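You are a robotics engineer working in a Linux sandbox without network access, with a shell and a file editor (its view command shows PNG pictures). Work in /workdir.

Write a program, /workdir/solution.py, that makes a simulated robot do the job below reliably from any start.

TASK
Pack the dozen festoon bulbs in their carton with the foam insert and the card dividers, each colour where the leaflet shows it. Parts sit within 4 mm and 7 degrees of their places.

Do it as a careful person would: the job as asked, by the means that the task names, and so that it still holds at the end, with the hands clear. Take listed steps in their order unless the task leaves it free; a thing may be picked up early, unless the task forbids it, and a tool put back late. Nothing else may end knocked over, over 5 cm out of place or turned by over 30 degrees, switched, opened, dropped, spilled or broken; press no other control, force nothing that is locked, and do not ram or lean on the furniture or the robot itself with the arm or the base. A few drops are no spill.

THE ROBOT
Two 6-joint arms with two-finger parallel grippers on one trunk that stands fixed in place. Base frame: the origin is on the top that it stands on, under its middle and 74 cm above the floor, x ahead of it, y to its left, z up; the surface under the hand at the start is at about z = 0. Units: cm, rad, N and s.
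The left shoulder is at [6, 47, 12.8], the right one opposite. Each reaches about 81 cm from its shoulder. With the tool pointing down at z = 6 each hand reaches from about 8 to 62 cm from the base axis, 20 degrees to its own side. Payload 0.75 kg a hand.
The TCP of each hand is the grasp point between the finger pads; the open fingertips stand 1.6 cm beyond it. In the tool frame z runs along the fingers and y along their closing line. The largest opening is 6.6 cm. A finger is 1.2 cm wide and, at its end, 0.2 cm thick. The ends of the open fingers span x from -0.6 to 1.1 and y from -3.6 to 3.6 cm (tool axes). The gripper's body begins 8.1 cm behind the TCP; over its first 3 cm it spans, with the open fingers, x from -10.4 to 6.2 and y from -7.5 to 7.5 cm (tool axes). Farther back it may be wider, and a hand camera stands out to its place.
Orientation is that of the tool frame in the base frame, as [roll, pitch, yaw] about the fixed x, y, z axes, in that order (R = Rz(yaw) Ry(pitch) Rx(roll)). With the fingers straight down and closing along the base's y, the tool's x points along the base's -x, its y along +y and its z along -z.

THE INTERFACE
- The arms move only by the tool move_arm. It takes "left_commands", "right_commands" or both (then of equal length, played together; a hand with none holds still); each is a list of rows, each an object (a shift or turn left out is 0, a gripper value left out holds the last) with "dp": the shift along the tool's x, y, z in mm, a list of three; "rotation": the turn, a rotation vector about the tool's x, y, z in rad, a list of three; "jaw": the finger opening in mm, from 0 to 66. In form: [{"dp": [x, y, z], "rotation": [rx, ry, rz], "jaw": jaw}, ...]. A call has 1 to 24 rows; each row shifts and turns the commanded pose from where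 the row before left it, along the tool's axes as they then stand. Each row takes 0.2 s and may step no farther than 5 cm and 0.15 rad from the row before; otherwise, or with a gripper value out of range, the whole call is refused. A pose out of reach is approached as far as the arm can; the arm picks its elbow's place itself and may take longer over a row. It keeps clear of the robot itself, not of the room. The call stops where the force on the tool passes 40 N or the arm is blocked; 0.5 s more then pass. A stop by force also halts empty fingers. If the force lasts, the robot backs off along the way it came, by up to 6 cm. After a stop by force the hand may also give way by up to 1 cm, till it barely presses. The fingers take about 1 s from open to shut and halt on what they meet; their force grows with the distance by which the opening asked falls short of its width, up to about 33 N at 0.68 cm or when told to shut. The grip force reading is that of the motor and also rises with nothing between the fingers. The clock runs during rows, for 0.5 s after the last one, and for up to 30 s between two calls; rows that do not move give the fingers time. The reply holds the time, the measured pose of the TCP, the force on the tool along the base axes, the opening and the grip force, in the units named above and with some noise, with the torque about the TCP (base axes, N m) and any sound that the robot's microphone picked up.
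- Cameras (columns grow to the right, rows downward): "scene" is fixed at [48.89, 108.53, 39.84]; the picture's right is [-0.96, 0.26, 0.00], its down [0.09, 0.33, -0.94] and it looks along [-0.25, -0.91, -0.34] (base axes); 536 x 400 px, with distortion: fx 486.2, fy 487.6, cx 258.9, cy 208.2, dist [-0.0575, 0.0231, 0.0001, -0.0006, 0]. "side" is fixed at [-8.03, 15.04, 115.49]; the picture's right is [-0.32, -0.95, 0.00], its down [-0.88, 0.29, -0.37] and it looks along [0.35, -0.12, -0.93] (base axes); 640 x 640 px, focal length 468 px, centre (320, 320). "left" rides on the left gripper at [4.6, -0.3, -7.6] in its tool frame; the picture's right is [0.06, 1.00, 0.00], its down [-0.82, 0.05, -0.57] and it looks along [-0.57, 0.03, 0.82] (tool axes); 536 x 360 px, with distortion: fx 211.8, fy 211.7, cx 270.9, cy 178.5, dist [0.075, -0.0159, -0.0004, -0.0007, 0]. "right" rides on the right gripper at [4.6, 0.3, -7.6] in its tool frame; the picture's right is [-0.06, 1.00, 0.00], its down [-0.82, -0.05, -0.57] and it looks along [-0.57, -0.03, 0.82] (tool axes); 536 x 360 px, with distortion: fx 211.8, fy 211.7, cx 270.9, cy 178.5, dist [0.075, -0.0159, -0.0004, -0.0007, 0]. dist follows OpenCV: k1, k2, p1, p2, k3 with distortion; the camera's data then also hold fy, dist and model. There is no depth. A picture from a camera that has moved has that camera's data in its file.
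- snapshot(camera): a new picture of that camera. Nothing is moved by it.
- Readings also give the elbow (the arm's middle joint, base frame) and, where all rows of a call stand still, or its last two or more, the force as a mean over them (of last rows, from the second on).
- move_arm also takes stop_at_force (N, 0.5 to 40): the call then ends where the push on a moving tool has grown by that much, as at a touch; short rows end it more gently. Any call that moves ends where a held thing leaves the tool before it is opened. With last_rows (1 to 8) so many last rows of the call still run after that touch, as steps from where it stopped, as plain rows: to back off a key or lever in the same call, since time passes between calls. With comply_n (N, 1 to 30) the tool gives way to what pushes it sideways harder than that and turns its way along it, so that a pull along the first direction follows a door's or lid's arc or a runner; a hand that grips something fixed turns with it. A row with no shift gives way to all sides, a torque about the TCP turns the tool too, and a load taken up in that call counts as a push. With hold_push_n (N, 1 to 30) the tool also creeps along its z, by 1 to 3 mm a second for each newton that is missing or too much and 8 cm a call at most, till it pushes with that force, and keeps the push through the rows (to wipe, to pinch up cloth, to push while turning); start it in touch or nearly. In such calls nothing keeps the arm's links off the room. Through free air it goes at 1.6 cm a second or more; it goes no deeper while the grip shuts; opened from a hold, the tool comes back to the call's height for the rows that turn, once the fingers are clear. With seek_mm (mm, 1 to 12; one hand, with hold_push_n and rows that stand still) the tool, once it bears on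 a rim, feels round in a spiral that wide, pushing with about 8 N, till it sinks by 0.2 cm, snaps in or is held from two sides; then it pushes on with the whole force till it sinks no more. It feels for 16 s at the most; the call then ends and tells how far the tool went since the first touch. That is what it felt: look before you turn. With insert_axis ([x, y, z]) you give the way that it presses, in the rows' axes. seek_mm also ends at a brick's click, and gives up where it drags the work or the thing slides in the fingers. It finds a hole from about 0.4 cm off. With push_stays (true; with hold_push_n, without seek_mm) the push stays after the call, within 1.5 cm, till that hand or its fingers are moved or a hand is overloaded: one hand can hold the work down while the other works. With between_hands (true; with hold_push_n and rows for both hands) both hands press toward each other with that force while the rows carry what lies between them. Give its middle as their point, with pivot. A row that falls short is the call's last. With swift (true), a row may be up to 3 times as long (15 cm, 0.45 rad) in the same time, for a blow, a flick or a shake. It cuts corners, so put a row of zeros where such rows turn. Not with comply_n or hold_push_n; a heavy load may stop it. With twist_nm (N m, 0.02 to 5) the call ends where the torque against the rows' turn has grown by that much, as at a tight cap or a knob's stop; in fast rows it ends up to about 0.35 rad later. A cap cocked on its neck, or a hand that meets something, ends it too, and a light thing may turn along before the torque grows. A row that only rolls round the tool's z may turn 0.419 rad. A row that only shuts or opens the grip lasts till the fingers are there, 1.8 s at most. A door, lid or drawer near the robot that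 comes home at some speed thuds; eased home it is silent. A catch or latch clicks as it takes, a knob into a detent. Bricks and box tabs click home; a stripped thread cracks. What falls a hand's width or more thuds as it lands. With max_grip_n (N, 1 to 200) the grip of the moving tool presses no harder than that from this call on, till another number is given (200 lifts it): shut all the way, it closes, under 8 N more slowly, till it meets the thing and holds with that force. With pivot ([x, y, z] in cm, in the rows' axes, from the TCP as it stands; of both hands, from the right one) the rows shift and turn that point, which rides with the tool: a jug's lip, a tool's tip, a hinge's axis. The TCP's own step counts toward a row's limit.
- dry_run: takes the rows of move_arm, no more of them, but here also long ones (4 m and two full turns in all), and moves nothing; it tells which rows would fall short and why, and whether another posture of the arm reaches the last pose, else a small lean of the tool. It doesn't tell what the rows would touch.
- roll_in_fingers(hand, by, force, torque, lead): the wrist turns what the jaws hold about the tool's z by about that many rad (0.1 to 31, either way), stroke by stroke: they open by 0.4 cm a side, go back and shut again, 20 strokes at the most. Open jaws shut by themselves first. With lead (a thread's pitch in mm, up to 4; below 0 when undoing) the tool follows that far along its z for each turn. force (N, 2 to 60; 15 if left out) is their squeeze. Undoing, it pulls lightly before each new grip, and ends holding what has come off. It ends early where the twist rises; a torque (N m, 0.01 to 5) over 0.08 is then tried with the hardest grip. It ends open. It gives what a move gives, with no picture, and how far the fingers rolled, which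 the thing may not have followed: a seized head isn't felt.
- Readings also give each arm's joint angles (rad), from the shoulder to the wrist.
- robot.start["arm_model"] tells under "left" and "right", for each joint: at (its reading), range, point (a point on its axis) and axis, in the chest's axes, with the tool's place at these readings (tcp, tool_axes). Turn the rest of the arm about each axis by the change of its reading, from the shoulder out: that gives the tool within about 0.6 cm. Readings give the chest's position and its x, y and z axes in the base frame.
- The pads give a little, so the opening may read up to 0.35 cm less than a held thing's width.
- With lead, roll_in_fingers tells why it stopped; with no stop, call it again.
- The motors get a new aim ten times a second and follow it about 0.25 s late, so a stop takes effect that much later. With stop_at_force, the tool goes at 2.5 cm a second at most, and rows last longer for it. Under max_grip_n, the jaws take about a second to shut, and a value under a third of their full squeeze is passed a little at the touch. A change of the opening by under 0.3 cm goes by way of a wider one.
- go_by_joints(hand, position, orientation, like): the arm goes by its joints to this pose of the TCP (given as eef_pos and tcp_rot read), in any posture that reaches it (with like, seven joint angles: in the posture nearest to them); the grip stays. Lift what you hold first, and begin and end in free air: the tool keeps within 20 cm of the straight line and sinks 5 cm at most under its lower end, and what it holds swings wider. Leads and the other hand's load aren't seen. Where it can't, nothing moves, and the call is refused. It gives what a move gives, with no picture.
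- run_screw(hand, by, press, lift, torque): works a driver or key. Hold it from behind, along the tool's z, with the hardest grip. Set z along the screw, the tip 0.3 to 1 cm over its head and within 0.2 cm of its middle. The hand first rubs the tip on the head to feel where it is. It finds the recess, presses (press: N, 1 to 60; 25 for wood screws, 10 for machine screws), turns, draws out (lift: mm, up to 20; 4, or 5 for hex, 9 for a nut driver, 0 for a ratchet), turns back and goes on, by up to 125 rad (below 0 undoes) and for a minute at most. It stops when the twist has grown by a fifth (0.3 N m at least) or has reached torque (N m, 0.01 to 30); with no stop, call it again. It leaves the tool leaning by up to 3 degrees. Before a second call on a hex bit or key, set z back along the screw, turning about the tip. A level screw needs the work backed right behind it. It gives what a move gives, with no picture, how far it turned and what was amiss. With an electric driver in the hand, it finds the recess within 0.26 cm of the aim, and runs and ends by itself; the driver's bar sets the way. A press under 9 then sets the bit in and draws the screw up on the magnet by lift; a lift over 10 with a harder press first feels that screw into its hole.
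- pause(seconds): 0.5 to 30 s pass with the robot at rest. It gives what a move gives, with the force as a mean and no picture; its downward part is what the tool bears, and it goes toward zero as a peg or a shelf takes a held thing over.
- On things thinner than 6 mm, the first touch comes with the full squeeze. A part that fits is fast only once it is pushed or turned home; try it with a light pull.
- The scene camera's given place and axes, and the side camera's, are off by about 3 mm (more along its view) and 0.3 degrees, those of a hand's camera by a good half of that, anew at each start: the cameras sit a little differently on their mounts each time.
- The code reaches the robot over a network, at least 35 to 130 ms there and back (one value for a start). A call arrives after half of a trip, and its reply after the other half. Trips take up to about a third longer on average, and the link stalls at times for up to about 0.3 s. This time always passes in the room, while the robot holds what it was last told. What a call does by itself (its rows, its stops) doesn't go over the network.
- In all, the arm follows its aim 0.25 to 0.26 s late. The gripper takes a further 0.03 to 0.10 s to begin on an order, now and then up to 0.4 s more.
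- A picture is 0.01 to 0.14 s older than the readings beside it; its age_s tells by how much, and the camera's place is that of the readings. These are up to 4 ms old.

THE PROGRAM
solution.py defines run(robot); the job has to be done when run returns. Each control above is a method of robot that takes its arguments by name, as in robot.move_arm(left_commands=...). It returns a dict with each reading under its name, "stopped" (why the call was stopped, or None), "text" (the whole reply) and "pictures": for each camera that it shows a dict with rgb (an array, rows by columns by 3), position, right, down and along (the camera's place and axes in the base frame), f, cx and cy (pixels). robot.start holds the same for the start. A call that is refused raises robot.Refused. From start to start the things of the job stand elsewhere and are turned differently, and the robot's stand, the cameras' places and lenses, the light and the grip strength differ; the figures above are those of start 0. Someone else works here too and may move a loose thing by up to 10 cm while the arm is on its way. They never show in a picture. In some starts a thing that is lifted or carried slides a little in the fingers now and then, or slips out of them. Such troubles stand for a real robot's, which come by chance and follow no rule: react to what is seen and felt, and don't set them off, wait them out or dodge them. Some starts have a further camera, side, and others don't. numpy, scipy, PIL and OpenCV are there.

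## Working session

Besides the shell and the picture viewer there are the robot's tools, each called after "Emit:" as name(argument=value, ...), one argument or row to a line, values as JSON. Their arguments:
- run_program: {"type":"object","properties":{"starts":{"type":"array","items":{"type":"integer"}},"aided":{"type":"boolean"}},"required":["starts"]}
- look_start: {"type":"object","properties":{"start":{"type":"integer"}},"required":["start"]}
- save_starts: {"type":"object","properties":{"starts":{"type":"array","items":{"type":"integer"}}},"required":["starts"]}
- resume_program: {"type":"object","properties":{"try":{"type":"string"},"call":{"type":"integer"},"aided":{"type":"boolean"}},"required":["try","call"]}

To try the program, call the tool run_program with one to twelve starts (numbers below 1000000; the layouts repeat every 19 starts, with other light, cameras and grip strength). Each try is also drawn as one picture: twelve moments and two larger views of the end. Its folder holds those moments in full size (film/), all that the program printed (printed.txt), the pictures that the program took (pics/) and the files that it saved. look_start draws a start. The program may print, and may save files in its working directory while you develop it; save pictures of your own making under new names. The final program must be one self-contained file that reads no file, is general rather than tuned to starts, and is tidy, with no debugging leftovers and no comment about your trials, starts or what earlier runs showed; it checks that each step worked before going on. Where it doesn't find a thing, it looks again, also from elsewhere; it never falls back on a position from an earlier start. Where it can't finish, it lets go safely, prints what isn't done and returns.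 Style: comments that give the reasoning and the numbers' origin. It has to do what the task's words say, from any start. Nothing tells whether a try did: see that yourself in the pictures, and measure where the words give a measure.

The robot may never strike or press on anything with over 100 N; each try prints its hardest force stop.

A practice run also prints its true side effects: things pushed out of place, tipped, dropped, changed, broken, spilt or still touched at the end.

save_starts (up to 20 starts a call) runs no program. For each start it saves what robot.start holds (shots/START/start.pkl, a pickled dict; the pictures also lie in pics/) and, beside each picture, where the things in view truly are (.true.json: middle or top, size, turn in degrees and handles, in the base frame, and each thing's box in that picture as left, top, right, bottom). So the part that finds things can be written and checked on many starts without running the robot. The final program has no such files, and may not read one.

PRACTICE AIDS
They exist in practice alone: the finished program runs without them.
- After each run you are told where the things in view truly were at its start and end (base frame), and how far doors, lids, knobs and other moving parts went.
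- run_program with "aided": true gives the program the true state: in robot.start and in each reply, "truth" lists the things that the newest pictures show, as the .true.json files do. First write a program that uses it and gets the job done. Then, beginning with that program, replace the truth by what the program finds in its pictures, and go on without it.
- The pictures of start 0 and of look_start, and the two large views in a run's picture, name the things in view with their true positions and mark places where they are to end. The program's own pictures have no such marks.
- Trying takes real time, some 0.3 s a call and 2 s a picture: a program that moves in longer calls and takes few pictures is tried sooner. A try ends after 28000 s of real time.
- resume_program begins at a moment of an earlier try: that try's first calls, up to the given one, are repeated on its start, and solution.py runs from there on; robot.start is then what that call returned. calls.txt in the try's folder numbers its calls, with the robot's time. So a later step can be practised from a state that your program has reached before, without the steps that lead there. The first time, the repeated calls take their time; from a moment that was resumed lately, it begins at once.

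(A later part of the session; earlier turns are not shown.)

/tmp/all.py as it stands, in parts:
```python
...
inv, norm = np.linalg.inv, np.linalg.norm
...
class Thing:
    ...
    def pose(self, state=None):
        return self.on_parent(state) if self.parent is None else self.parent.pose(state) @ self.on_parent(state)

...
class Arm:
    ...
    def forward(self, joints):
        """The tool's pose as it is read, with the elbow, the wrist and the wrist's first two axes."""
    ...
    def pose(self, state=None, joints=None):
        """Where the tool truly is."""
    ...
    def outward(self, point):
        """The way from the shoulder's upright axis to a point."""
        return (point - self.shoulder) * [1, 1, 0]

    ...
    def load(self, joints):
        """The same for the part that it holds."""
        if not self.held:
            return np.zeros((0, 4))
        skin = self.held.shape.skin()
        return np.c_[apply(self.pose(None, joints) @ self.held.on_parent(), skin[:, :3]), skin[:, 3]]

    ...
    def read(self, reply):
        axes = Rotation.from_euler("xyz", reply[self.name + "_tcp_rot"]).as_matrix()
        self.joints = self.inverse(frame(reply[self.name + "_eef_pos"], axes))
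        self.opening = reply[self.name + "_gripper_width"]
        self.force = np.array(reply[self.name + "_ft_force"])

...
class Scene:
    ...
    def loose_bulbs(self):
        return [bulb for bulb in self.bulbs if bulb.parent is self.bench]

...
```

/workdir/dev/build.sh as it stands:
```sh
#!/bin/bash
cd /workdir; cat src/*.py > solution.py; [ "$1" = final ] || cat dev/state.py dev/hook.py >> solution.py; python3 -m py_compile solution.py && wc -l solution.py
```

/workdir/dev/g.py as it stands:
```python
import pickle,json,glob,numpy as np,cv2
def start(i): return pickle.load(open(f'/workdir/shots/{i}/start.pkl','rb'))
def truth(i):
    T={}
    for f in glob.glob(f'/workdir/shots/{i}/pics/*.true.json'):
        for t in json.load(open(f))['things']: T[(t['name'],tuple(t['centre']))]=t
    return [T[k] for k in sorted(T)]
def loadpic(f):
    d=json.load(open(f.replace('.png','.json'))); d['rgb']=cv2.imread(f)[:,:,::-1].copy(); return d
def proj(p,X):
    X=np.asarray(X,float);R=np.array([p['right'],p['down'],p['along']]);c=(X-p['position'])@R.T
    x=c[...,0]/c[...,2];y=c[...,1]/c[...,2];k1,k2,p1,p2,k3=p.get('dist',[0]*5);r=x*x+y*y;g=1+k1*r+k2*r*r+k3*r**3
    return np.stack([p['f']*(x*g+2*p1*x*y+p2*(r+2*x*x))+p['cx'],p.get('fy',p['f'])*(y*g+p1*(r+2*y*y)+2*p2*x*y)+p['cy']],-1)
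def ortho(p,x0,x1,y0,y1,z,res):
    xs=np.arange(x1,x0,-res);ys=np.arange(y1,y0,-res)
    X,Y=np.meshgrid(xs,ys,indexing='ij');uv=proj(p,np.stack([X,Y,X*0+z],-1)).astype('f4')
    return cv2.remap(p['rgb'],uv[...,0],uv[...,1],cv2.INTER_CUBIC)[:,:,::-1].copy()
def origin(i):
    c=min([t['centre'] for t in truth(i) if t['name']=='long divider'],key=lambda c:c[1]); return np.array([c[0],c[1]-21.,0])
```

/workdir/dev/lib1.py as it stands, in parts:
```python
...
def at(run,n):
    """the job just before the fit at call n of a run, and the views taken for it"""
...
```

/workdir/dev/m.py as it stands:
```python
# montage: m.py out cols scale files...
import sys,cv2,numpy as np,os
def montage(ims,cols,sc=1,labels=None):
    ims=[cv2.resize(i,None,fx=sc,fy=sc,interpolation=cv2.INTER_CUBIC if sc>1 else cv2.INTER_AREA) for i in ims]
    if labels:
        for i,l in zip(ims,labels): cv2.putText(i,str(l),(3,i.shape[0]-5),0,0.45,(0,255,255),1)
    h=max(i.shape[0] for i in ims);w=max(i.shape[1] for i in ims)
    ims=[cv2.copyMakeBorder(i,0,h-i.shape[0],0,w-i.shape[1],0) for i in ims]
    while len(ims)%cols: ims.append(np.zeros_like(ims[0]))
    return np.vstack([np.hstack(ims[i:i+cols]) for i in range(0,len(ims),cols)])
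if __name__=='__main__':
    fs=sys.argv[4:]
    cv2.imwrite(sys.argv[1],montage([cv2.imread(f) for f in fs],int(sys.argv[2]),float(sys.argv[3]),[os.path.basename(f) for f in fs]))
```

Emit:
resume_program(
  try="020_start56",
  call=200,
)

```text
start 56: the program ran to its end; ended at 306 s after 2 calls; force stops 0; side effects: cross strip is still touched; picture: runs/021_start56/film.png
truly, at the start (base frame, cm): foam insert middle [32.8, 49.3, 1.3], turned 44.0 degrees; long divider middle [36.0, 19.6, 3.5], turned 0.0 degrees; long divider middle [36.0, 16.0, 3.5], turned 0.0 degrees; short divider middle [36.0, 30.4, 3.0], turned 0.0 degrees; short divider middle [36.0, 26.8, 3.0], turned 0.0 degrees; short divider middle [36.0, 23.2, 3.0], turned 0.0 degrees; red festoon bulb middle [53.1, -38.2, 3.9], turned 161.0 degrees; yellow festoon bulb middle [16.6, -28.4, 3.9], turned -65.0 degrees; green festoon bulb middle [42.4, -49.2, 3.9], turned -108.0 degrees; blue festoon bulb middle [60.2, -26.9, 3.9], turned -179.0 degrees; green festoon bulb middle [40.9, -32.0, 4.3], turned -82.0 degrees; blue festoon bulb middle [8.2, -30.7, 3.9], turned -63.0 degrees; red festoon bulb middle [27.3, -32.0, 4.3], turned 12.0 degrees; yellow festoon bulb middle [30.4, -19.6, 3.9], turned -25.0 degrees; yellow festoon bulb middle [30.5, -50.4, 3.9], turned -54.0 degrees; red festoon bulb middle [22.6, -2.8, 3.9], turned -98.0 degrees
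truly, at the end (base frame, cm): foam insert middle [35.9, -2.0, 1.7], turned -90.0 degrees; long divider middle [32.8, -2.2, 4.6], turned -90.0 degrees; long divider middle [38.8, -2.2, 8.1], turned -91.0 degrees; short divider middle [36.0, 30.4, 3.0], turned 0.0 degrees; short divider middle [36.0, 26.8, 3.0], turned 0.0 degrees; short divider middle [35.9, 3.9, 8.9], turned -1.0 degrees; red festoon bulb middle [53.1, -38.2, 3.9], turned 161.0 degrees; yellow festoon bulb middle [16.6, -28.4, 3.9], turned -65.0 degrees; green festoon bulb middle [42.4, -49.2, 3.9], turned -108.0 degrees; blue festoon bulb middle [60.2, -26.9, 3.9], turned -179.0 degrees; green festoon bulb middle [40.9, -32.0, 4.3], turned -82.0 degrees; blue festoon bulb middle [8.2, -30.7, 3.9], turned -63.0 degrees; red festoon bulb middle [27.3, -32.0, 4.3], turned 12.0 degrees; yellow festoon bulb middle [30.4, -19.6, 3.9], turned -25.0 degrees; yellow festoon bulb middle [30.5, -50.4, 3.9], turned -54.0 degrees; red festoon bulb middle [22.6, -2.8, 3.9], turned -98.0 degrees
```

```bash
cd /workdir && dev/build.sh; n=$(awk '/TROUBLE in take the red/{print $1; exit}' runs/020_start55/log.txt); awk -v n=$n '$1>=n-8 && $1<=n+32' runs/020_start55/log.txt | grep -v "rise\|in reach" | cut -c1-175; grep "END.*bulb" runs/020_start55/log.txt | tail -3
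```

```text
2028 solution.py
739 FIT le+ri ca77 tr32 lo82 lo69 sh30 sh44 sh70 fo0 ye90 | left -3.12 20.70 21.81 / -178.8 48.3 99.9 d[-0. -0. 0.01] 0.0 | yello -6.15 9.13 6.03 / 0.0 0.1 -90.0 d[0.12 -0.03 
739 SEAT yellow bulb 0.03 0.12 0.05 / 0.0 -0.0 -0.0
739 > recover t=1826
739 > pack_bulb t=1826
739 > survey t=1826
739 > take_bulb t=1826
741 > watch right 1.0 t=1852
741 > travel left t=1852
742 mv left 8 dq [-0.9 4.8 -5.64 15.27 1.05 -15.68] dp [0.16 -0.08 0.07] F [3.4 -6. 2.2] w 6.61
742 > take right red bulb 5.5 3.0 t=1854
742 > travel right t=1854
746 mv right 86 dq [0.48 9.16 10.06 -22.93 -5.28 -4.84] dp [-0.07 -0.46 -0.35] F [6.2 2.7 -0.7] w 6.55
747 TROUBLE in take the red bulb is not where it was
747 TROUBLE in take_bulb the red bulb is not where it was
747 TROUBLE in pack_bulb the red bulb is not where it was
747 > recover t=1867
748 mv right 1 dq [1.25 3.34 8.55 -8.56 -4.53 -3.21] dp [-0.1 -0.16 -0.24] F [0.4 -0.6 -3.8] w 6.55
748 > pack_bulb t=1868
748 > survey t=1868
748 > take_bulb t=1868
758 > watch right 1.0 t=1925
758 > take right red bulb 5.5 3.0 t=1925
758 > travel right t=1925
762 mv right 81 dq [4.83 5.67 -2.95 -12.02 -0.97 2.25] dp [0.08 -0.17 -0.05] F [5.7 0. 0.2] w 6.55
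763 FIT ri re90 | right -12.18 -49.28 12.36 / 163.4 17.6 -60.5 d[0. 0.01 0.02] 0.0 | red b -16.54 -48.58 2.00 / 0.1 78.9 -88.5 d[-0.19 0.14 -0.25] 0.8
764 mv right 8 dq [1.97 11.9 0.9 -8.94 -0.59 14.37] dp [-0.12 -0.12 -0.2 ] F [0.7 0.4 4.1] w 6.55
765 mv right 1 dq [0.86 2.71 0.27 -7.92 -0.22 5.57] dp [-0.05 -0.13 -0.05] F [-2.4 1. 1.6] w 6.55
765 steer 2 miss [-0.07 -0.14 -0.03] max 0.17 F [-2.4 1. 1.6]
766 jaw [(5.45, 0.0)]
767 FIT ri re91 | right -14.74 -48.82 6.40 / 163.1 17.4 -64.0 d[0. -0. -0.] 0.0 | red b -16.57 -48.55 1.98 / 0.1 78.0 -87.8 d[-0.02 0.03 -0.01] 1.2
768 TROUBLE in take the fingers did not get round the red bulb
768 TROUBLE in take_bulb the fingers did not get round the red bulb
768 TROUBLE in pack_bulb the fingers did not get round the red bulb
768 > recover t=1941
769 jaw [(5.94, 0.0)]
770 mv right 7 dq [0.15 -9.71 0.32 1.52 10.36 -1.64] dp [-0.14 0.06 0.22] F [0.6 0.6 -6.2] w 5.97
771 mv right 8 dq [1.46 -0.66 -2.13 2.22 5.59 4.13] dp [-0.03 0.07 0.1 ] F [0.6 0. -4. ] w 5.97
772 jaw [(6.55, 0.1)]
772 > pack_bulb t=1944
772 > survey t=1944
772 > take_bulb t=1944
778 TROUBLE in take_bulb the red bulb is out of reach
778 TROUBLE in pack_bulb the red bulb is out of reach
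778 > recover t=1989
778 > pack_bulb t=1989
778 > survey t=1989
778 > travel left t=1989
779 mv left 21 dq [-1.25 -4.13 0.91 -2.48 6.74 4.39] dp [-0.21 -0.04 0.1 ] F [-6.4 1.5 -3.9] w 6.61
982 END blue bulb [-0.22 2.88 6.04 0.03 0.08 -90.13]
982 END green bulb [-6.33 -9.19 5.91 0.03 0.09 -90.03]
982 END red bulb [-16.41 -48.71 2.25 -0. 78.99 -87.86]
```

```bash
cd /workdir && awk '$1>=748 && $1<=779' runs/020_start55/log.txt | grep '!!' | cut -c1-220 | head -8; ls runs/020_start55/o07[89]*_right.jpg | head -4; python3 dev/m.py /tmp/a.png 2 0.7 runs/020_start55/o0763_right.jpg runs/020_start55/o0767_right.jpg $(ls runs/020_start55/o07[89]*_right.jpg | sed -n 2,3p) && echo ok
```

```text
753 !! None ['every row is in reach']
758 !! None ['every row is in reach']
runs/020_start55/o0780_right.jpg
runs/020_start55/o0792_right.jpg
ok
```

View /tmp/a.png

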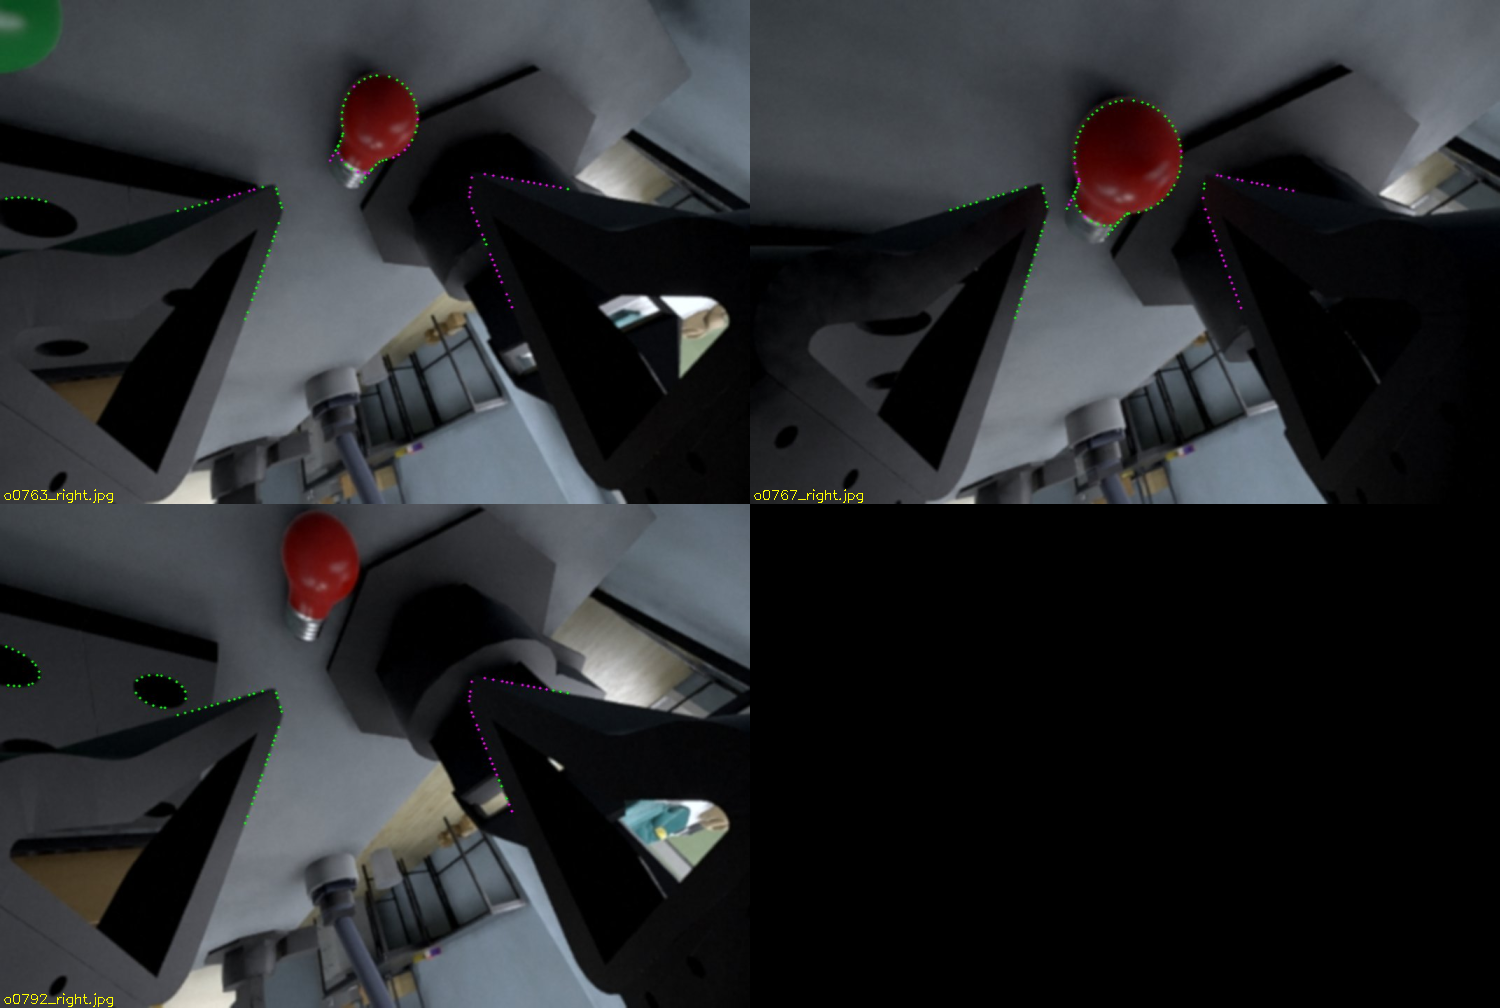

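```bash
cd /workdir && cat > /tmp/t.py <<'E'
exec(open('/workdir/dev/lib1.py').read())
r=pickle.load(open('/workdir/runs/020_start55/rec.pkl','rb'))
for n in list(range(749,759))+[768]+list(range(773,779)):
    k,a,x=r[n-1];print(n,k,len(a['right_commands']),[l for l in x['text'].split('\n') if 'reach' in l or 'short' in l][0][:200])
J,V=at('020_start55',792);a=J.right
for b in J.loose_bulbs(): print(b.name,b.pose()[:3,3],b.pose()[:3,2],norm(a.outward(b.pose()[:3,3])))
J,V=at('020_start55',767);a=J.right
for b in J.loose_bulbs(): print(b.name,b.pose()[:3,3],b.pose()[:3,2],norm(a.outward(b.pose()[:3,3])))
print(a.pose()[:3,3],a.forward(a.joints)[0][:3,3],a.joints)
E
OMP_NUM_THREADS=1 python3 /tmp/t.py
```

```text
749 dry_run 20 right hand would fall short: row 19, 20 (row 19: the arm would meet the robot's body; short by 3.4 cm and 0.0 rad; another posture of the arm reaches the last pose)
750 dry_run 20 right hand would fall short: row 18, 19, 20 (row 18: the arm would meet the robot's body; short by 0.5 cm and 0.0 rad; another posture of the arm reaches the last pose)
751 dry_run 20 right hand would fall short: row 18, 19, 20 (row 18: the arm would meet the robot's body; short by 1.4 cm and 0.0 rad; another posture of the arm reaches the last pose)
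752 dry_run 20 right hand would fall short: row 18, 19, 20 (row 18: the arm would meet the robot's body; short by 0.5 cm and 0.0 rad; another posture of the arm reaches the last pose)
753 dry_run 20 every row is in reach
754 dry_run 20 right hand would fall short: row 19, 20 (row 19: the arm would meet the robot's body; short by 3.4 cm and 0.0 rad; another posture of the arm reaches the last pose)
755 dry_run 20 right hand would fall short: row 18, 19, 20 (row 18: the arm would meet the robot's body; short by 0.5 cm and 0.0 rad; another posture of the arm reaches the last pose)
756 dry_run 20 right hand would fall short: row 18, 19, 20 (row 18: the arm would meet the robot's body; short by 1.4 cm and 0.0 rad; another posture of the arm reaches the last pose)
757 dry_run 20 right hand would fall short: row 18, 19, 20 (row 18: the arm would meet the robot's body; short by 0.5 cm and 0.0 rad; another posture of the arm reaches the last pose)
758 dry_run 20 every row is in reach
768 move_arm 5 right hand out of reach, approached as far as the arm can: row 3 (row 3: the arm would meet the robot's body; short by 0.5 cm and 0.0 rad)
773 dry_run 20 right hand would fall short: row 18, 19, 20 (row 18: the arm would meet the robot's body; short by 2.0 cm and 0.0 rad; another posture of the arm reaches the last pose)
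774 dry_run 20 right hand would fall short: row 18, 19, 20 (row 18: the arm would meet the robot's body; short by 1.2 cm and 0.0 rad; another posture of the arm reaches the last pose)
775 dry_run 20 right hand would fall short: row 18, 19, 20 (row 18: the arm would meet the robot's body; short by 2.2 cm and 0.0 rad; another posture of the arm reaches the last pose)
776 dry_run 20 right hand would fall short: row 18, 19, 20 (row 18: the arm would meet the robot's body; short by 2.0 cm and 0.0 rad; another posture of the arm reaches the last pose)
777 dry_run 20 right hand would fall short: row 18, 19, 20 (row 18: the arm would meet the robot's body; short by 1.2 cm and 0.0 rad; another posture of the arm reaches the last pose)
778 dry_run 20 right hand would fall short: row 18, 19, 20 (row 18: the arm would meet the robot's body; short by 2.2 cm and 0.0 rad; another posture of the arm reaches the last pose)
green bulb [ 34.264 -50.579   5.65 ] [0. 0. 1.] 28.480784242296306
blue bulb [50.943 -3.146  2.25 ] [-0.171 -0.967  0.191] 62.77983270037766
green bulb [ 34.264 -50.58    5.65 ] [0. 0. 1.] 28.481049046011737
blue bulb [50.943 -3.146  2.25 ] [-0.171 -0.967  0.191] 62.77975984893376
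red bulb [ 19.739 -50.671   1.995] [ 0.03  -0.981  0.192] 14.214132170736866
[ 21.547 -50.895   6.399] [ 21.23 -51.08   6.79] [-0.24  -0.17   2.408 -0.018  1.351 -2.376]
```

```bash
cd /workdir; wc -l src/*.py; cat src/00_head.py src/10_geometry.py src/40_arm.py
```

```text
    14 src/00_head.py
    51 src/10_geometry.py
   298 src/20_edges.py
    36 src/25_globes.py
   201 src/30_parts.py
   335 src/40_arm.py
   302 src/50_scene.py
    72 src/55_ways.py
   201 src/60_hands.py
   425 src/70_job.py
  1935 total
"""Pack twelve festoon bulbs: foam insert, long dividers, short dividers, then the bulbs."""

import bisect
import contextlib
import functools
import itertools
from collections import Counter

import cv2
import numpy as np
from scipy.sparse.csgraph import dijkstra
from scipy.spatial.distance import cdist
from scipy.spatial.transform import Rotation


# ---------------------------------------------------------------------------
# Geometry. Poses are 4 x 4 matrices; lengths are in cm, angles in rad.
# ---------------------------------------------------------------------------

X, Y, Z = np.eye(3)
inv, norm = np.linalg.inv, np.linalg.norm


def rot(vector):
    return cv2.Rodrigues(np.asarray(vector, float))[0]


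def frame(position=(0, 0, 0), axes=np.eye(3)):
    pose = np.eye(4)
    pose[:3, :3], pose[:3, 3] = axes, position
    return pose


def small_move(six):
    """The pose made by a shift and a rotation vector."""
    return frame(six[:3], rot(six[3:]))


def six_of(pose):
    return np.r_[pose[:3, 3], Rotation.from_matrix(pose[:3, :3]).as_rotvec()]


def apply(pose, points):
    return np.asarray(points, float) @ pose[:3, :3].T + pose[:3, 3]


def raised(pose, height):
    return frame(Z * height) @ pose


def unit(vectors):
    return vectors / np.maximum(norm(vectors, axis=-1, keepdims=True), 1e-9)


def wrap(angle):
    return (angle + np.pi) % (2 * np.pi) - np.pi


def angle_between(a, b):
    return float(np.arccos(np.clip(unit(a) @ unit(b), -1, 1)))


def turn_onto(a, b):
    """The smallest rotation that lays direction a on direction b."""
    return rot(unit(np.cross(a, b)) * angle_between(a, b))


# ---------------------------------------------------------------------------
# What is believed about where everything is
# ---------------------------------------------------------------------------


class Trouble(Exception):
    """A step did not work."""


class OutOfReach(Trouble):
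    """The arm did not go all the way."""


class Belief:
    """One Gaussian over the errors of all things, cameras and arms, so that every picture
    also calibrates the arm that took it."""

    def __init__(self):
        self.mean, self.cov = np.zeros(0), np.zeros((0, 0))

    def add(self, sigmas):
        slot = slice(len(self.mean), len(self.mean) + len(sigmas))
        self.mean, self.cov = np.pad(self.mean, (0, len(sigmas))), np.pad(self.cov, (0, len(sigmas)))
        self.forget(slot, sigmas)
        return slot

    def forget(self, slot, sigmas, keep=0.0):
        """Let these errors fade towards new ones of the given size."""
        self.mean[slot] *= keep
        self.cov[slot] *= keep
        self.cov[:, slot] *= keep
        self.cov[slot, slot] += np.diag(np.square(sigmas)) * (1 - keep ** 2)

    def doubt(self, slot, sigmas):
        self.cov[slot, slot] += np.diag(np.square(sigmas))

    def learn(self, miss_at, sigma):
        """Take in that miss_at(state) is zero, give or take sigma."""
        miss = miss_at(self.mean)
        slopes = np.array([miss_at(self.mean + step) - miss for step in 1e-5 * np.eye(len(self.mean))]).T / 1e-5
        gain = self.cov @ slopes.T @ inv(slopes @ self.cov @ slopes.T + np.eye(len(miss)) * sigma ** 2)
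        self.mean, self.cov = self.mean - gain @ miss, self.cov - gain @ slopes @ self.cov


class Thing:
    """Something whose pose hangs on that of a parent (a thing, an arm, or None for the room)."""

    def __init__(self, belief, name, shape=None, parent=None, base=np.eye(4), sigmas=(0,) * 6):
        self.belief, self.name, self.shape, self.parent, self.base = belief, name, shape, parent, base
        self.slot, self.known = belief.add(sigmas), (None, None)
        self.met = 0  # how many of its edge points the last fit met

    def on_parent(self, state=None):
        errors = (self.belief.mean if state is None else state)[self.slot]
        if errors.tobytes() != self.known[0]:
            self.known = errors.tobytes(), small_move(errors)
        return self.base @ self.known[1]

    def pose(self, state=None):
        return self.on_parent(state) if self.parent is None else self.parent.pose(state) @ self.on_parent(state)

    def put(self, parent, pose, sigmas):
        """From now on it is at this pose, as surely as sigmas say, and goes with the parent."""
        self.parent, self.base = parent, pose if parent is None else inv(parent.pose()) @ pose
        self.belief.forget(self.slot, sigmas)

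    def hang_on(self, parent):
        """It stays where it is, but goes with this parent from now on."""
        self.parent, self.base = parent, inv(parent.pose()) @ self.parent.pose() @ self.base


# ---------------------------------------------------------------------------
# An arm
# ---------------------------------------------------------------------------


STILL = {"dp": [0, 0, 0]}


def tool_axes(heading, lean=0.0):
    """Fingers down and leant towards the heading, which is also where the hand's camera looks."""
    return rot(Z * heading) @ rot(Y * (np.pi - lean))


def rows_through(poses):
    steps = [six_of(inv(a) @ b) for a, b in zip(poses, poses[1:])]
    return [{"dp": (10 * step[:3]).tolist(), "rotation": step[3:].tolist()} for step in steps]


class Arm:
    # How far each joint stays behind its aim for friction, from moves in both directions.
    FRICTION = np.array([0.0015, 0.007, 0.007, 0.002, 0.003, 0.003])
    # How closely a joint that is moved comes to where it should.
    SCATTER = np.array([0.0012, 0.003, 0.003, 0.002, 0.0025, 0.003])
    # What the calibration leaves unexplained; it changes over about a radian of joint travel.
    REST = np.array([0.06, 0.06, 0.06, 0.0025, 0.0025, 0.0025])
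    # Balls that fill the upper arm. Its wide end comes close to a wall, so that has 1.2 cm to spare.
    UPPER = np.array([[0, 0, 14, 2.8], [0, 0, 18, 2.8], [0, 0, 22, 2.8], [4, -3, 30, 4.7], [4, 3, 30, 4.7]])

    def __init__(self, robot, name, belief):
        self.robot, self.name, self.belief = robot, name, belief
        model = robot.start["arm_model"][name]
        points = np.array(model["point"]) + robot.start["chest position"]
        self.shoulder = points[1]
        self.upper, self.fore = norm(points[3] - points[1]), norm(points[5] - points[3])
        self.hand = norm(np.array(model["tcp"]) - model["point"][5])
        self.crook = np.arctan2(6, 30)  # the upper arm is 30 cm long, with the elbow 6 cm to its side
        self.limits = np.delete(model["range"], 2, axis=0)
        # Errors of the readings: the foot's pose, the joints' zeros, their sag under gravity, the rest.
        self.slot = belief.add(np.r_[[1.0] * 3, [0.01] * 3, 0.015, 0.025, 0.025, [0.06] * 3, [0.008] * 4])
        self.rest = belief.add(self.REST)
        self.known = (None, None)
        self.held = self.gripped_at = self.other = None
        self.read(robot.start)
        self.restart()
        self.home = self.inverse(frame(self.shoulder * [1, 0.85, 0] + [30, 0, 23], tool_axes(0)))
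        self.mount = inv(self.forward(self.joints)[0]) @ View(robot.start["pictures"][name]).told
        self.camera = Thing(belief, name, None, self, self.mount, [0.13, 0.13, 0.22] + [0.003] * 3)
        self.fingers = Thing(belief, "fingers", FingerShape(self), self)
        # The fingertips lie only some millimetres from where they are read, however the joints err.
        for azimuth, reach in ((0, 30), (0.5, 45), (1, 30)):
            heading = -np.sign(self.shoulder[1]) * azimuth
            read = frame(self.shoulder + rot(Z * heading) @ X * reach, tool_axes(heading))
            joints = self.inverse(read)
            belief.learn(lambda state: self.pose(state, joints)[:3, 3] - read[:3, 3], 0.9)

    # Kinematics. The six joints count in the same sense for both arms.

    def forward(self, joints):
        """The tool's pose as it is read, with the elbow, the wrist and the wrist's first two axes."""
        swing = rot(Z * joints[0])
        elbow = self.shoulder + swing @ rot(Y * (joints[1] + self.crook)) @ Z * self.upper
        fore = swing @ rot(Y * (joints[1] + joints[2])) @ rot(Z * joints[3])
        wrist = elbow + fore[:, 2] * self.fore
        axes = fore @ rot(Y * joints[4]) @ rot(Z * joints[5])
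        return frame(wrist + axes[:, 2] * self.hand, axes), elbow, wrist, fore

    def inverse(self, read):
        """The joints for a pose as it is read; out of reach they are those of the stretched arm."""
        wrist = read[:3, 3] - read[:3, 2] * self.hand - self.shoulder
        span = np.clip(norm(wrist), 1, self.upper + self.fore - 1e-6)
        azimuth = np.arctan2(wrist[1], wrist[0])
        slope = angle_between(wrist, Z) - np.arccos((self.upper ** 2 + span ** 2 - self.fore ** 2) / (2 * self.upper * span))
        bend = np.arccos((span ** 2 - self.upper ** 2 - self.fore ** 2) / (2 * self.upper * self.fore))
        rest = (rot(Z * azimuth) @ rot(Y * (slope + bend))).T @ read[:3, :3]
        return np.array([azimuth, slope - self.crook, bend + self.crook, np.arctan2(rest[1, 2], rest[0, 2]),
                         np.arccos(np.clip(rest[2, 2], -1, 1)), np.arctan2(rest[2, 1], -rest[2, 0])])

    def pose(self, state=None, joints=None):
        """Where the tool truly is."""
        state = self.belief.mean if state is None else state
        joints = self.joints if joints is None else joints
        errors, rest = state[self.slot], state[self.rest]
        key = errors.tobytes() + rest.tobytes() + joints.tobytes()
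        if key != self.known[0]:
            read, elbow, wrist, fore = self.forward(joints)
            outward, pull = rot(Z * joints[0])[:, 0], np.array([-read[1, 2], read[0, 2], 0])
            load = [(wrist - self.shoulder) @ outward / 40, (wrist - elbow) @ outward / 30,
                    pull @ fore[:, 2], pull @ fore[:, 1]]
            bent = joints + errors[6:12]
            bent[1:5] += errors[12:] * load
            self.known = key, small_move(errors[:6]) @ self.forward(bent)[0] @ small_move(rest)
        return self.known[1]

    def solve(self, pose):
        """The joints that truly bring the tool to this pose."""
        joints = self.inverse(pose)
        for _ in range(3):
            joints = self.inverse(pose @ inv(self.pose(None, joints)) @ self.forward(joints)[0])
        return joints

    def allows(self, joints, margin=1.0):
        """Inside the limits, and far enough from a straight elbow or wrist to be steered finely.
        Plans keep the whole margin, so that corrections can use part of it."""
        room = np.r_[joints - self.limits[:, 0], self.limits[:, 1] - joints, 1.7 - abs(joints[3])].min()
        return bool(min(room / 0.12, (joints[2] - self.crook) / 0.36, joints[4] / 0.3) > margin)

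    def outward(self, point):
        """The way from the shoulder's upright axis to a point."""
        return (point - self.shoulder) * [1, 1, 0]

    def berth(self, pose):
        """How far the hand, with the space between its fingers, stays from that axis."""
        balls = np.r_[hand_balls(OPEN), hand_balls(0)]
        return (norm(self.outward(apply(pose, balls[:, :3])), axis=1) - balls[:, 3]).min()

    def leant(self, pose):
        """The pose, leant about the TCP towards the shoulder as far as it takes to be in reach,
        and moved out of a cone round the arm's own base."""
        out = self.outward(pose[:3, 3])
        place = pose[:3, 3] + unit(out) * max(min(7 + pose[2, 3] / 2, 16) - norm(out), 0)
        poses = (frame(place, rot(unit(np.cross(out, Z)) * lean) @ pose[:3, :3]) for lean in np.arange(0, 0.8, 0.03))
        return next((pose for pose in poses if self.allows(self.solve(pose), 0.8)), frame(place, pose[:3, :3]))

    def accepts(self, poses):
        """Whether the controller, which keeps the hand up to 4 cm off the robot, lets it go through these poses."""
        first = self.solve(poses[0])
        above = np.r_[first[0], self.home[1:5], first[5]]
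        path = [*np.linspace(self.aim, above, 9), *np.linspace(above, first, 9)[1:], *map(self.solve, poses[1:])]
        rows = rows_through([self.forward(joints)[0] for joints in path])
        return "fall short" not in self.robot.dry_run(**{self.name + "_commands": rows})["text"]

    def balls(self, joints, opening=None):
        """Centres and radii of balls that fill the upper arm (the first five), forearm and hand."""
        _, elbow, wrist, _ = self.forward(joints)
        upper = apply(frame(self.shoulder, rot(Z * joints[0]) @ rot(Y * joints[1])), self.UPPER[:, :3])
        hand = hand_balls(round(self.opening if opening is None else opening, 1))
        return np.c_[np.r_[upper, np.linspace(elbow, wrist, 8), apply(self.pose(None, joints), hand[:, :3])],
                     np.r_[self.UPPER[:, 3], [2.8] * 8, hand[:, 3]]]

    def load(self, joints):
        """The same for the part that it holds."""
        if not self.held:
            return np.zeros((0, 4))
        skin = self.held.shape.skin()
        return np.c_[apply(self.pose(None, joints) @ self.held.on_parent(), skin[:, :3]), skin[:, 3]]

    # Moving

    def read(self, reply):
        axes = Rotation.from_euler("xyz", reply[self.name + "_tcp_rot"]).as_matrix()
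        self.joints = self.inverse(frame(reply[self.name + "_eef_pos"], axes))
        self.opening = reply[self.name + "_gripper_width"]
        self.force = np.array(reply[self.name + "_ft_force"])

    def restart(self):
        """At the start and after a stop, the commanded pose is the measured one."""
        self.aim, self.bias = self.joints.copy(), np.zeros((2, 6))

    def send(self, rows, **options):
        for first in range(0, len(rows), 24):
            before = self.joints
            reply = self.robot.move_arm(**{self.name + "_commands": rows[first:first + 24]}, **options)
            self.read(reply)
            self.other.read(reply)
            self.belief.forget(self.rest, self.REST, np.exp(-norm(self.joints - before)))
            if reply["stopped"]:
                self.restart()
                raise Trouble(f"the {self.name} arm was stopped: {reply['stopped']}")
            if "out of reach" in reply["text"]:  # the rest of the rows is dropped
                self.aim = self.joints + self.lag(self.joints, np.sign(self.joints - before))
                raise OutOfReach(f"the {self.name} arm came too close to the robot")

    def lag(self, joints, way):
        """How far the joints stay behind their aims as they turn one way (1) or the other (-1).
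        A joint that is to stand (0) is aimed halfway, where friction holds it best."""
        lags = self.bias + [-self.FRICTION, self.FRICTION]
        stretch = max(norm((self.forward(joints)[2] - self.shoulder)[:2]) - 20, 0)
        lags[:, 1] += -0.00085 * stretch, 0.01 - 0.00022 * stretch  # the shoulder's grow with its load
        return lags.mean(0) + way * (lags[1] - lags[0]) / 2

    def follow(self, path, free=True):
        """Go through these joint positions, each aimed beyond by what friction holds back.

        In free air, what is missed at the end is remembered and added to later aims.
        """
        rows, before, way = [], self.joints, np.zeros(6)
        for joints in path:
            turning = abs(joints - before) > 0.4 * self.SCATTER
            way = np.where(turning, np.sign(joints - before), way)
            before = np.where(turning, joints, before)
            aim = joints + self.lag(joints, way)
            step = six_of(inv(self.forward(self.aim)[0]) @ self.forward(aim)[0])
            count = int(max(norm(step[:3]) / 4.8, norm(step[3:]) / 0.145)) + 1  # a row's limits
            rows += rows_through([small_move(step * share) for share in np.linspace(0, 1, count + 1)])
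            self.aim = aim
        self.send(rows + [STILL] * (len(rows) > 2))
        if free:
            # What holds for one way holds for the other too; at the shoulder and the elbow only in part.
            carries = np.where(way == [[-1], [1]], 1, [1, 0.3, 0.75, 1, 1, 1])
            self.bias = np.clip(self.bias + 0.45 * carries * (path[-1] - self.joints), -0.03, 0.03)

    def paced(self, joints_at, pace):
        """Samples of a way, joints_at(0 to 1), that start and end gently and step at most `pace` cm
        and 0.1 rad, which leaves room for the friction's share under a row's limit."""
        count = 1
        while True:
            share = np.arange(count + 1) / count
            path = [joints_at(t) for t in share - 0.1 * np.sin(2 * np.pi * share)]
            poses = [self.forward(joints)[0] for joints in path]
            steps = np.array([six_of(inv(a) @ b) for a, b in zip(poses, poses[1:])])
            over = max(norm(steps[:, :3], axis=1).max() / pace, norm(steps[:, 3:], axis=1).max() / 0.1)
            if over <= 1:
                return path[1:]
            count = int(count * over) + 1

    def swing(self, joints):
        """Go there by the joints."""
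        start = self.joints
        self.follow(self.paced(lambda t: start + t * (joints - start), 2.5 if self.held else 3.3))

    def slide(self, pose, pace=1.5, free=True):
        """Go there in a straight line."""
        start = self.pose()
        change = six_of(inv(start) @ pose)
        if not self.allows(self.solve(pose), 0.3):
            raise OutOfReach(f"the {self.name} arm does not reach far enough")
        self.follow(self.paced(lambda t: self.solve(start @ small_move(t * change)), pace), free)

    def miss(self, pose, points):
        """How far these points of the tool's frame are from where they would be at the pose."""
        return apply(pose, points) - apply(self.pose(), points)

    def nudge(self, pose, points):
        """Make up a small miss of these points with those joints that do more good than harm."""
        def misses(joints):
            now = self.pose(None, joints)
            shifts = (apply(pose, points) - apply(now, points)) * [1, 1, 0.4] / np.sqrt(len(points))
            return np.r_[shifts.ravel(), 4 * six_of(inv(now) @ pose)[3:]]

        miss = misses(self.joints)
        slopes = np.array([miss - misses(self.joints + step) for step in 1e-4 * np.eye(6)]).T / 1e-4
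        plans = []
        for used in list(itertools.product((0, 1), repeat=6))[1:]:
            change = np.linalg.lstsq(slopes * used, miss, rcond=None)[0]
            plans.append((norm(miss - slopes @ change) ** 2 + norm(slopes * used * self.SCATTER) ** 2, change))
        self.follow([self.joints + min(plans, key=lambda plan: plan[0])[1]])

    def steer(self, pose, points, tolerance, tries=6):
        """Go there, and correct until the points are within the tolerance (2.5 times that in height)."""
        for _ in range(tries):
            miss = self.miss(pose, points)
            if norm(miss * [1, 1, 0.4], axis=1).max() < tolerance:
                break
            if norm(miss, axis=1).max() > 1.2 or norm(six_of(inv(pose) @ self.pose())[3:]) > 0.05:
                self.slide(pose)
            else:
                self.nudge(pose, points)

    def jaws(self, opening, force=200):
        self.send([{"jaw": 10 * opening}, STILL, STILL], max_grip_n=force)
        if opening and abs(self.opening - opening) > 0.1:  # the gripper is sometimes late
            self.send([STILL] * 3)
```

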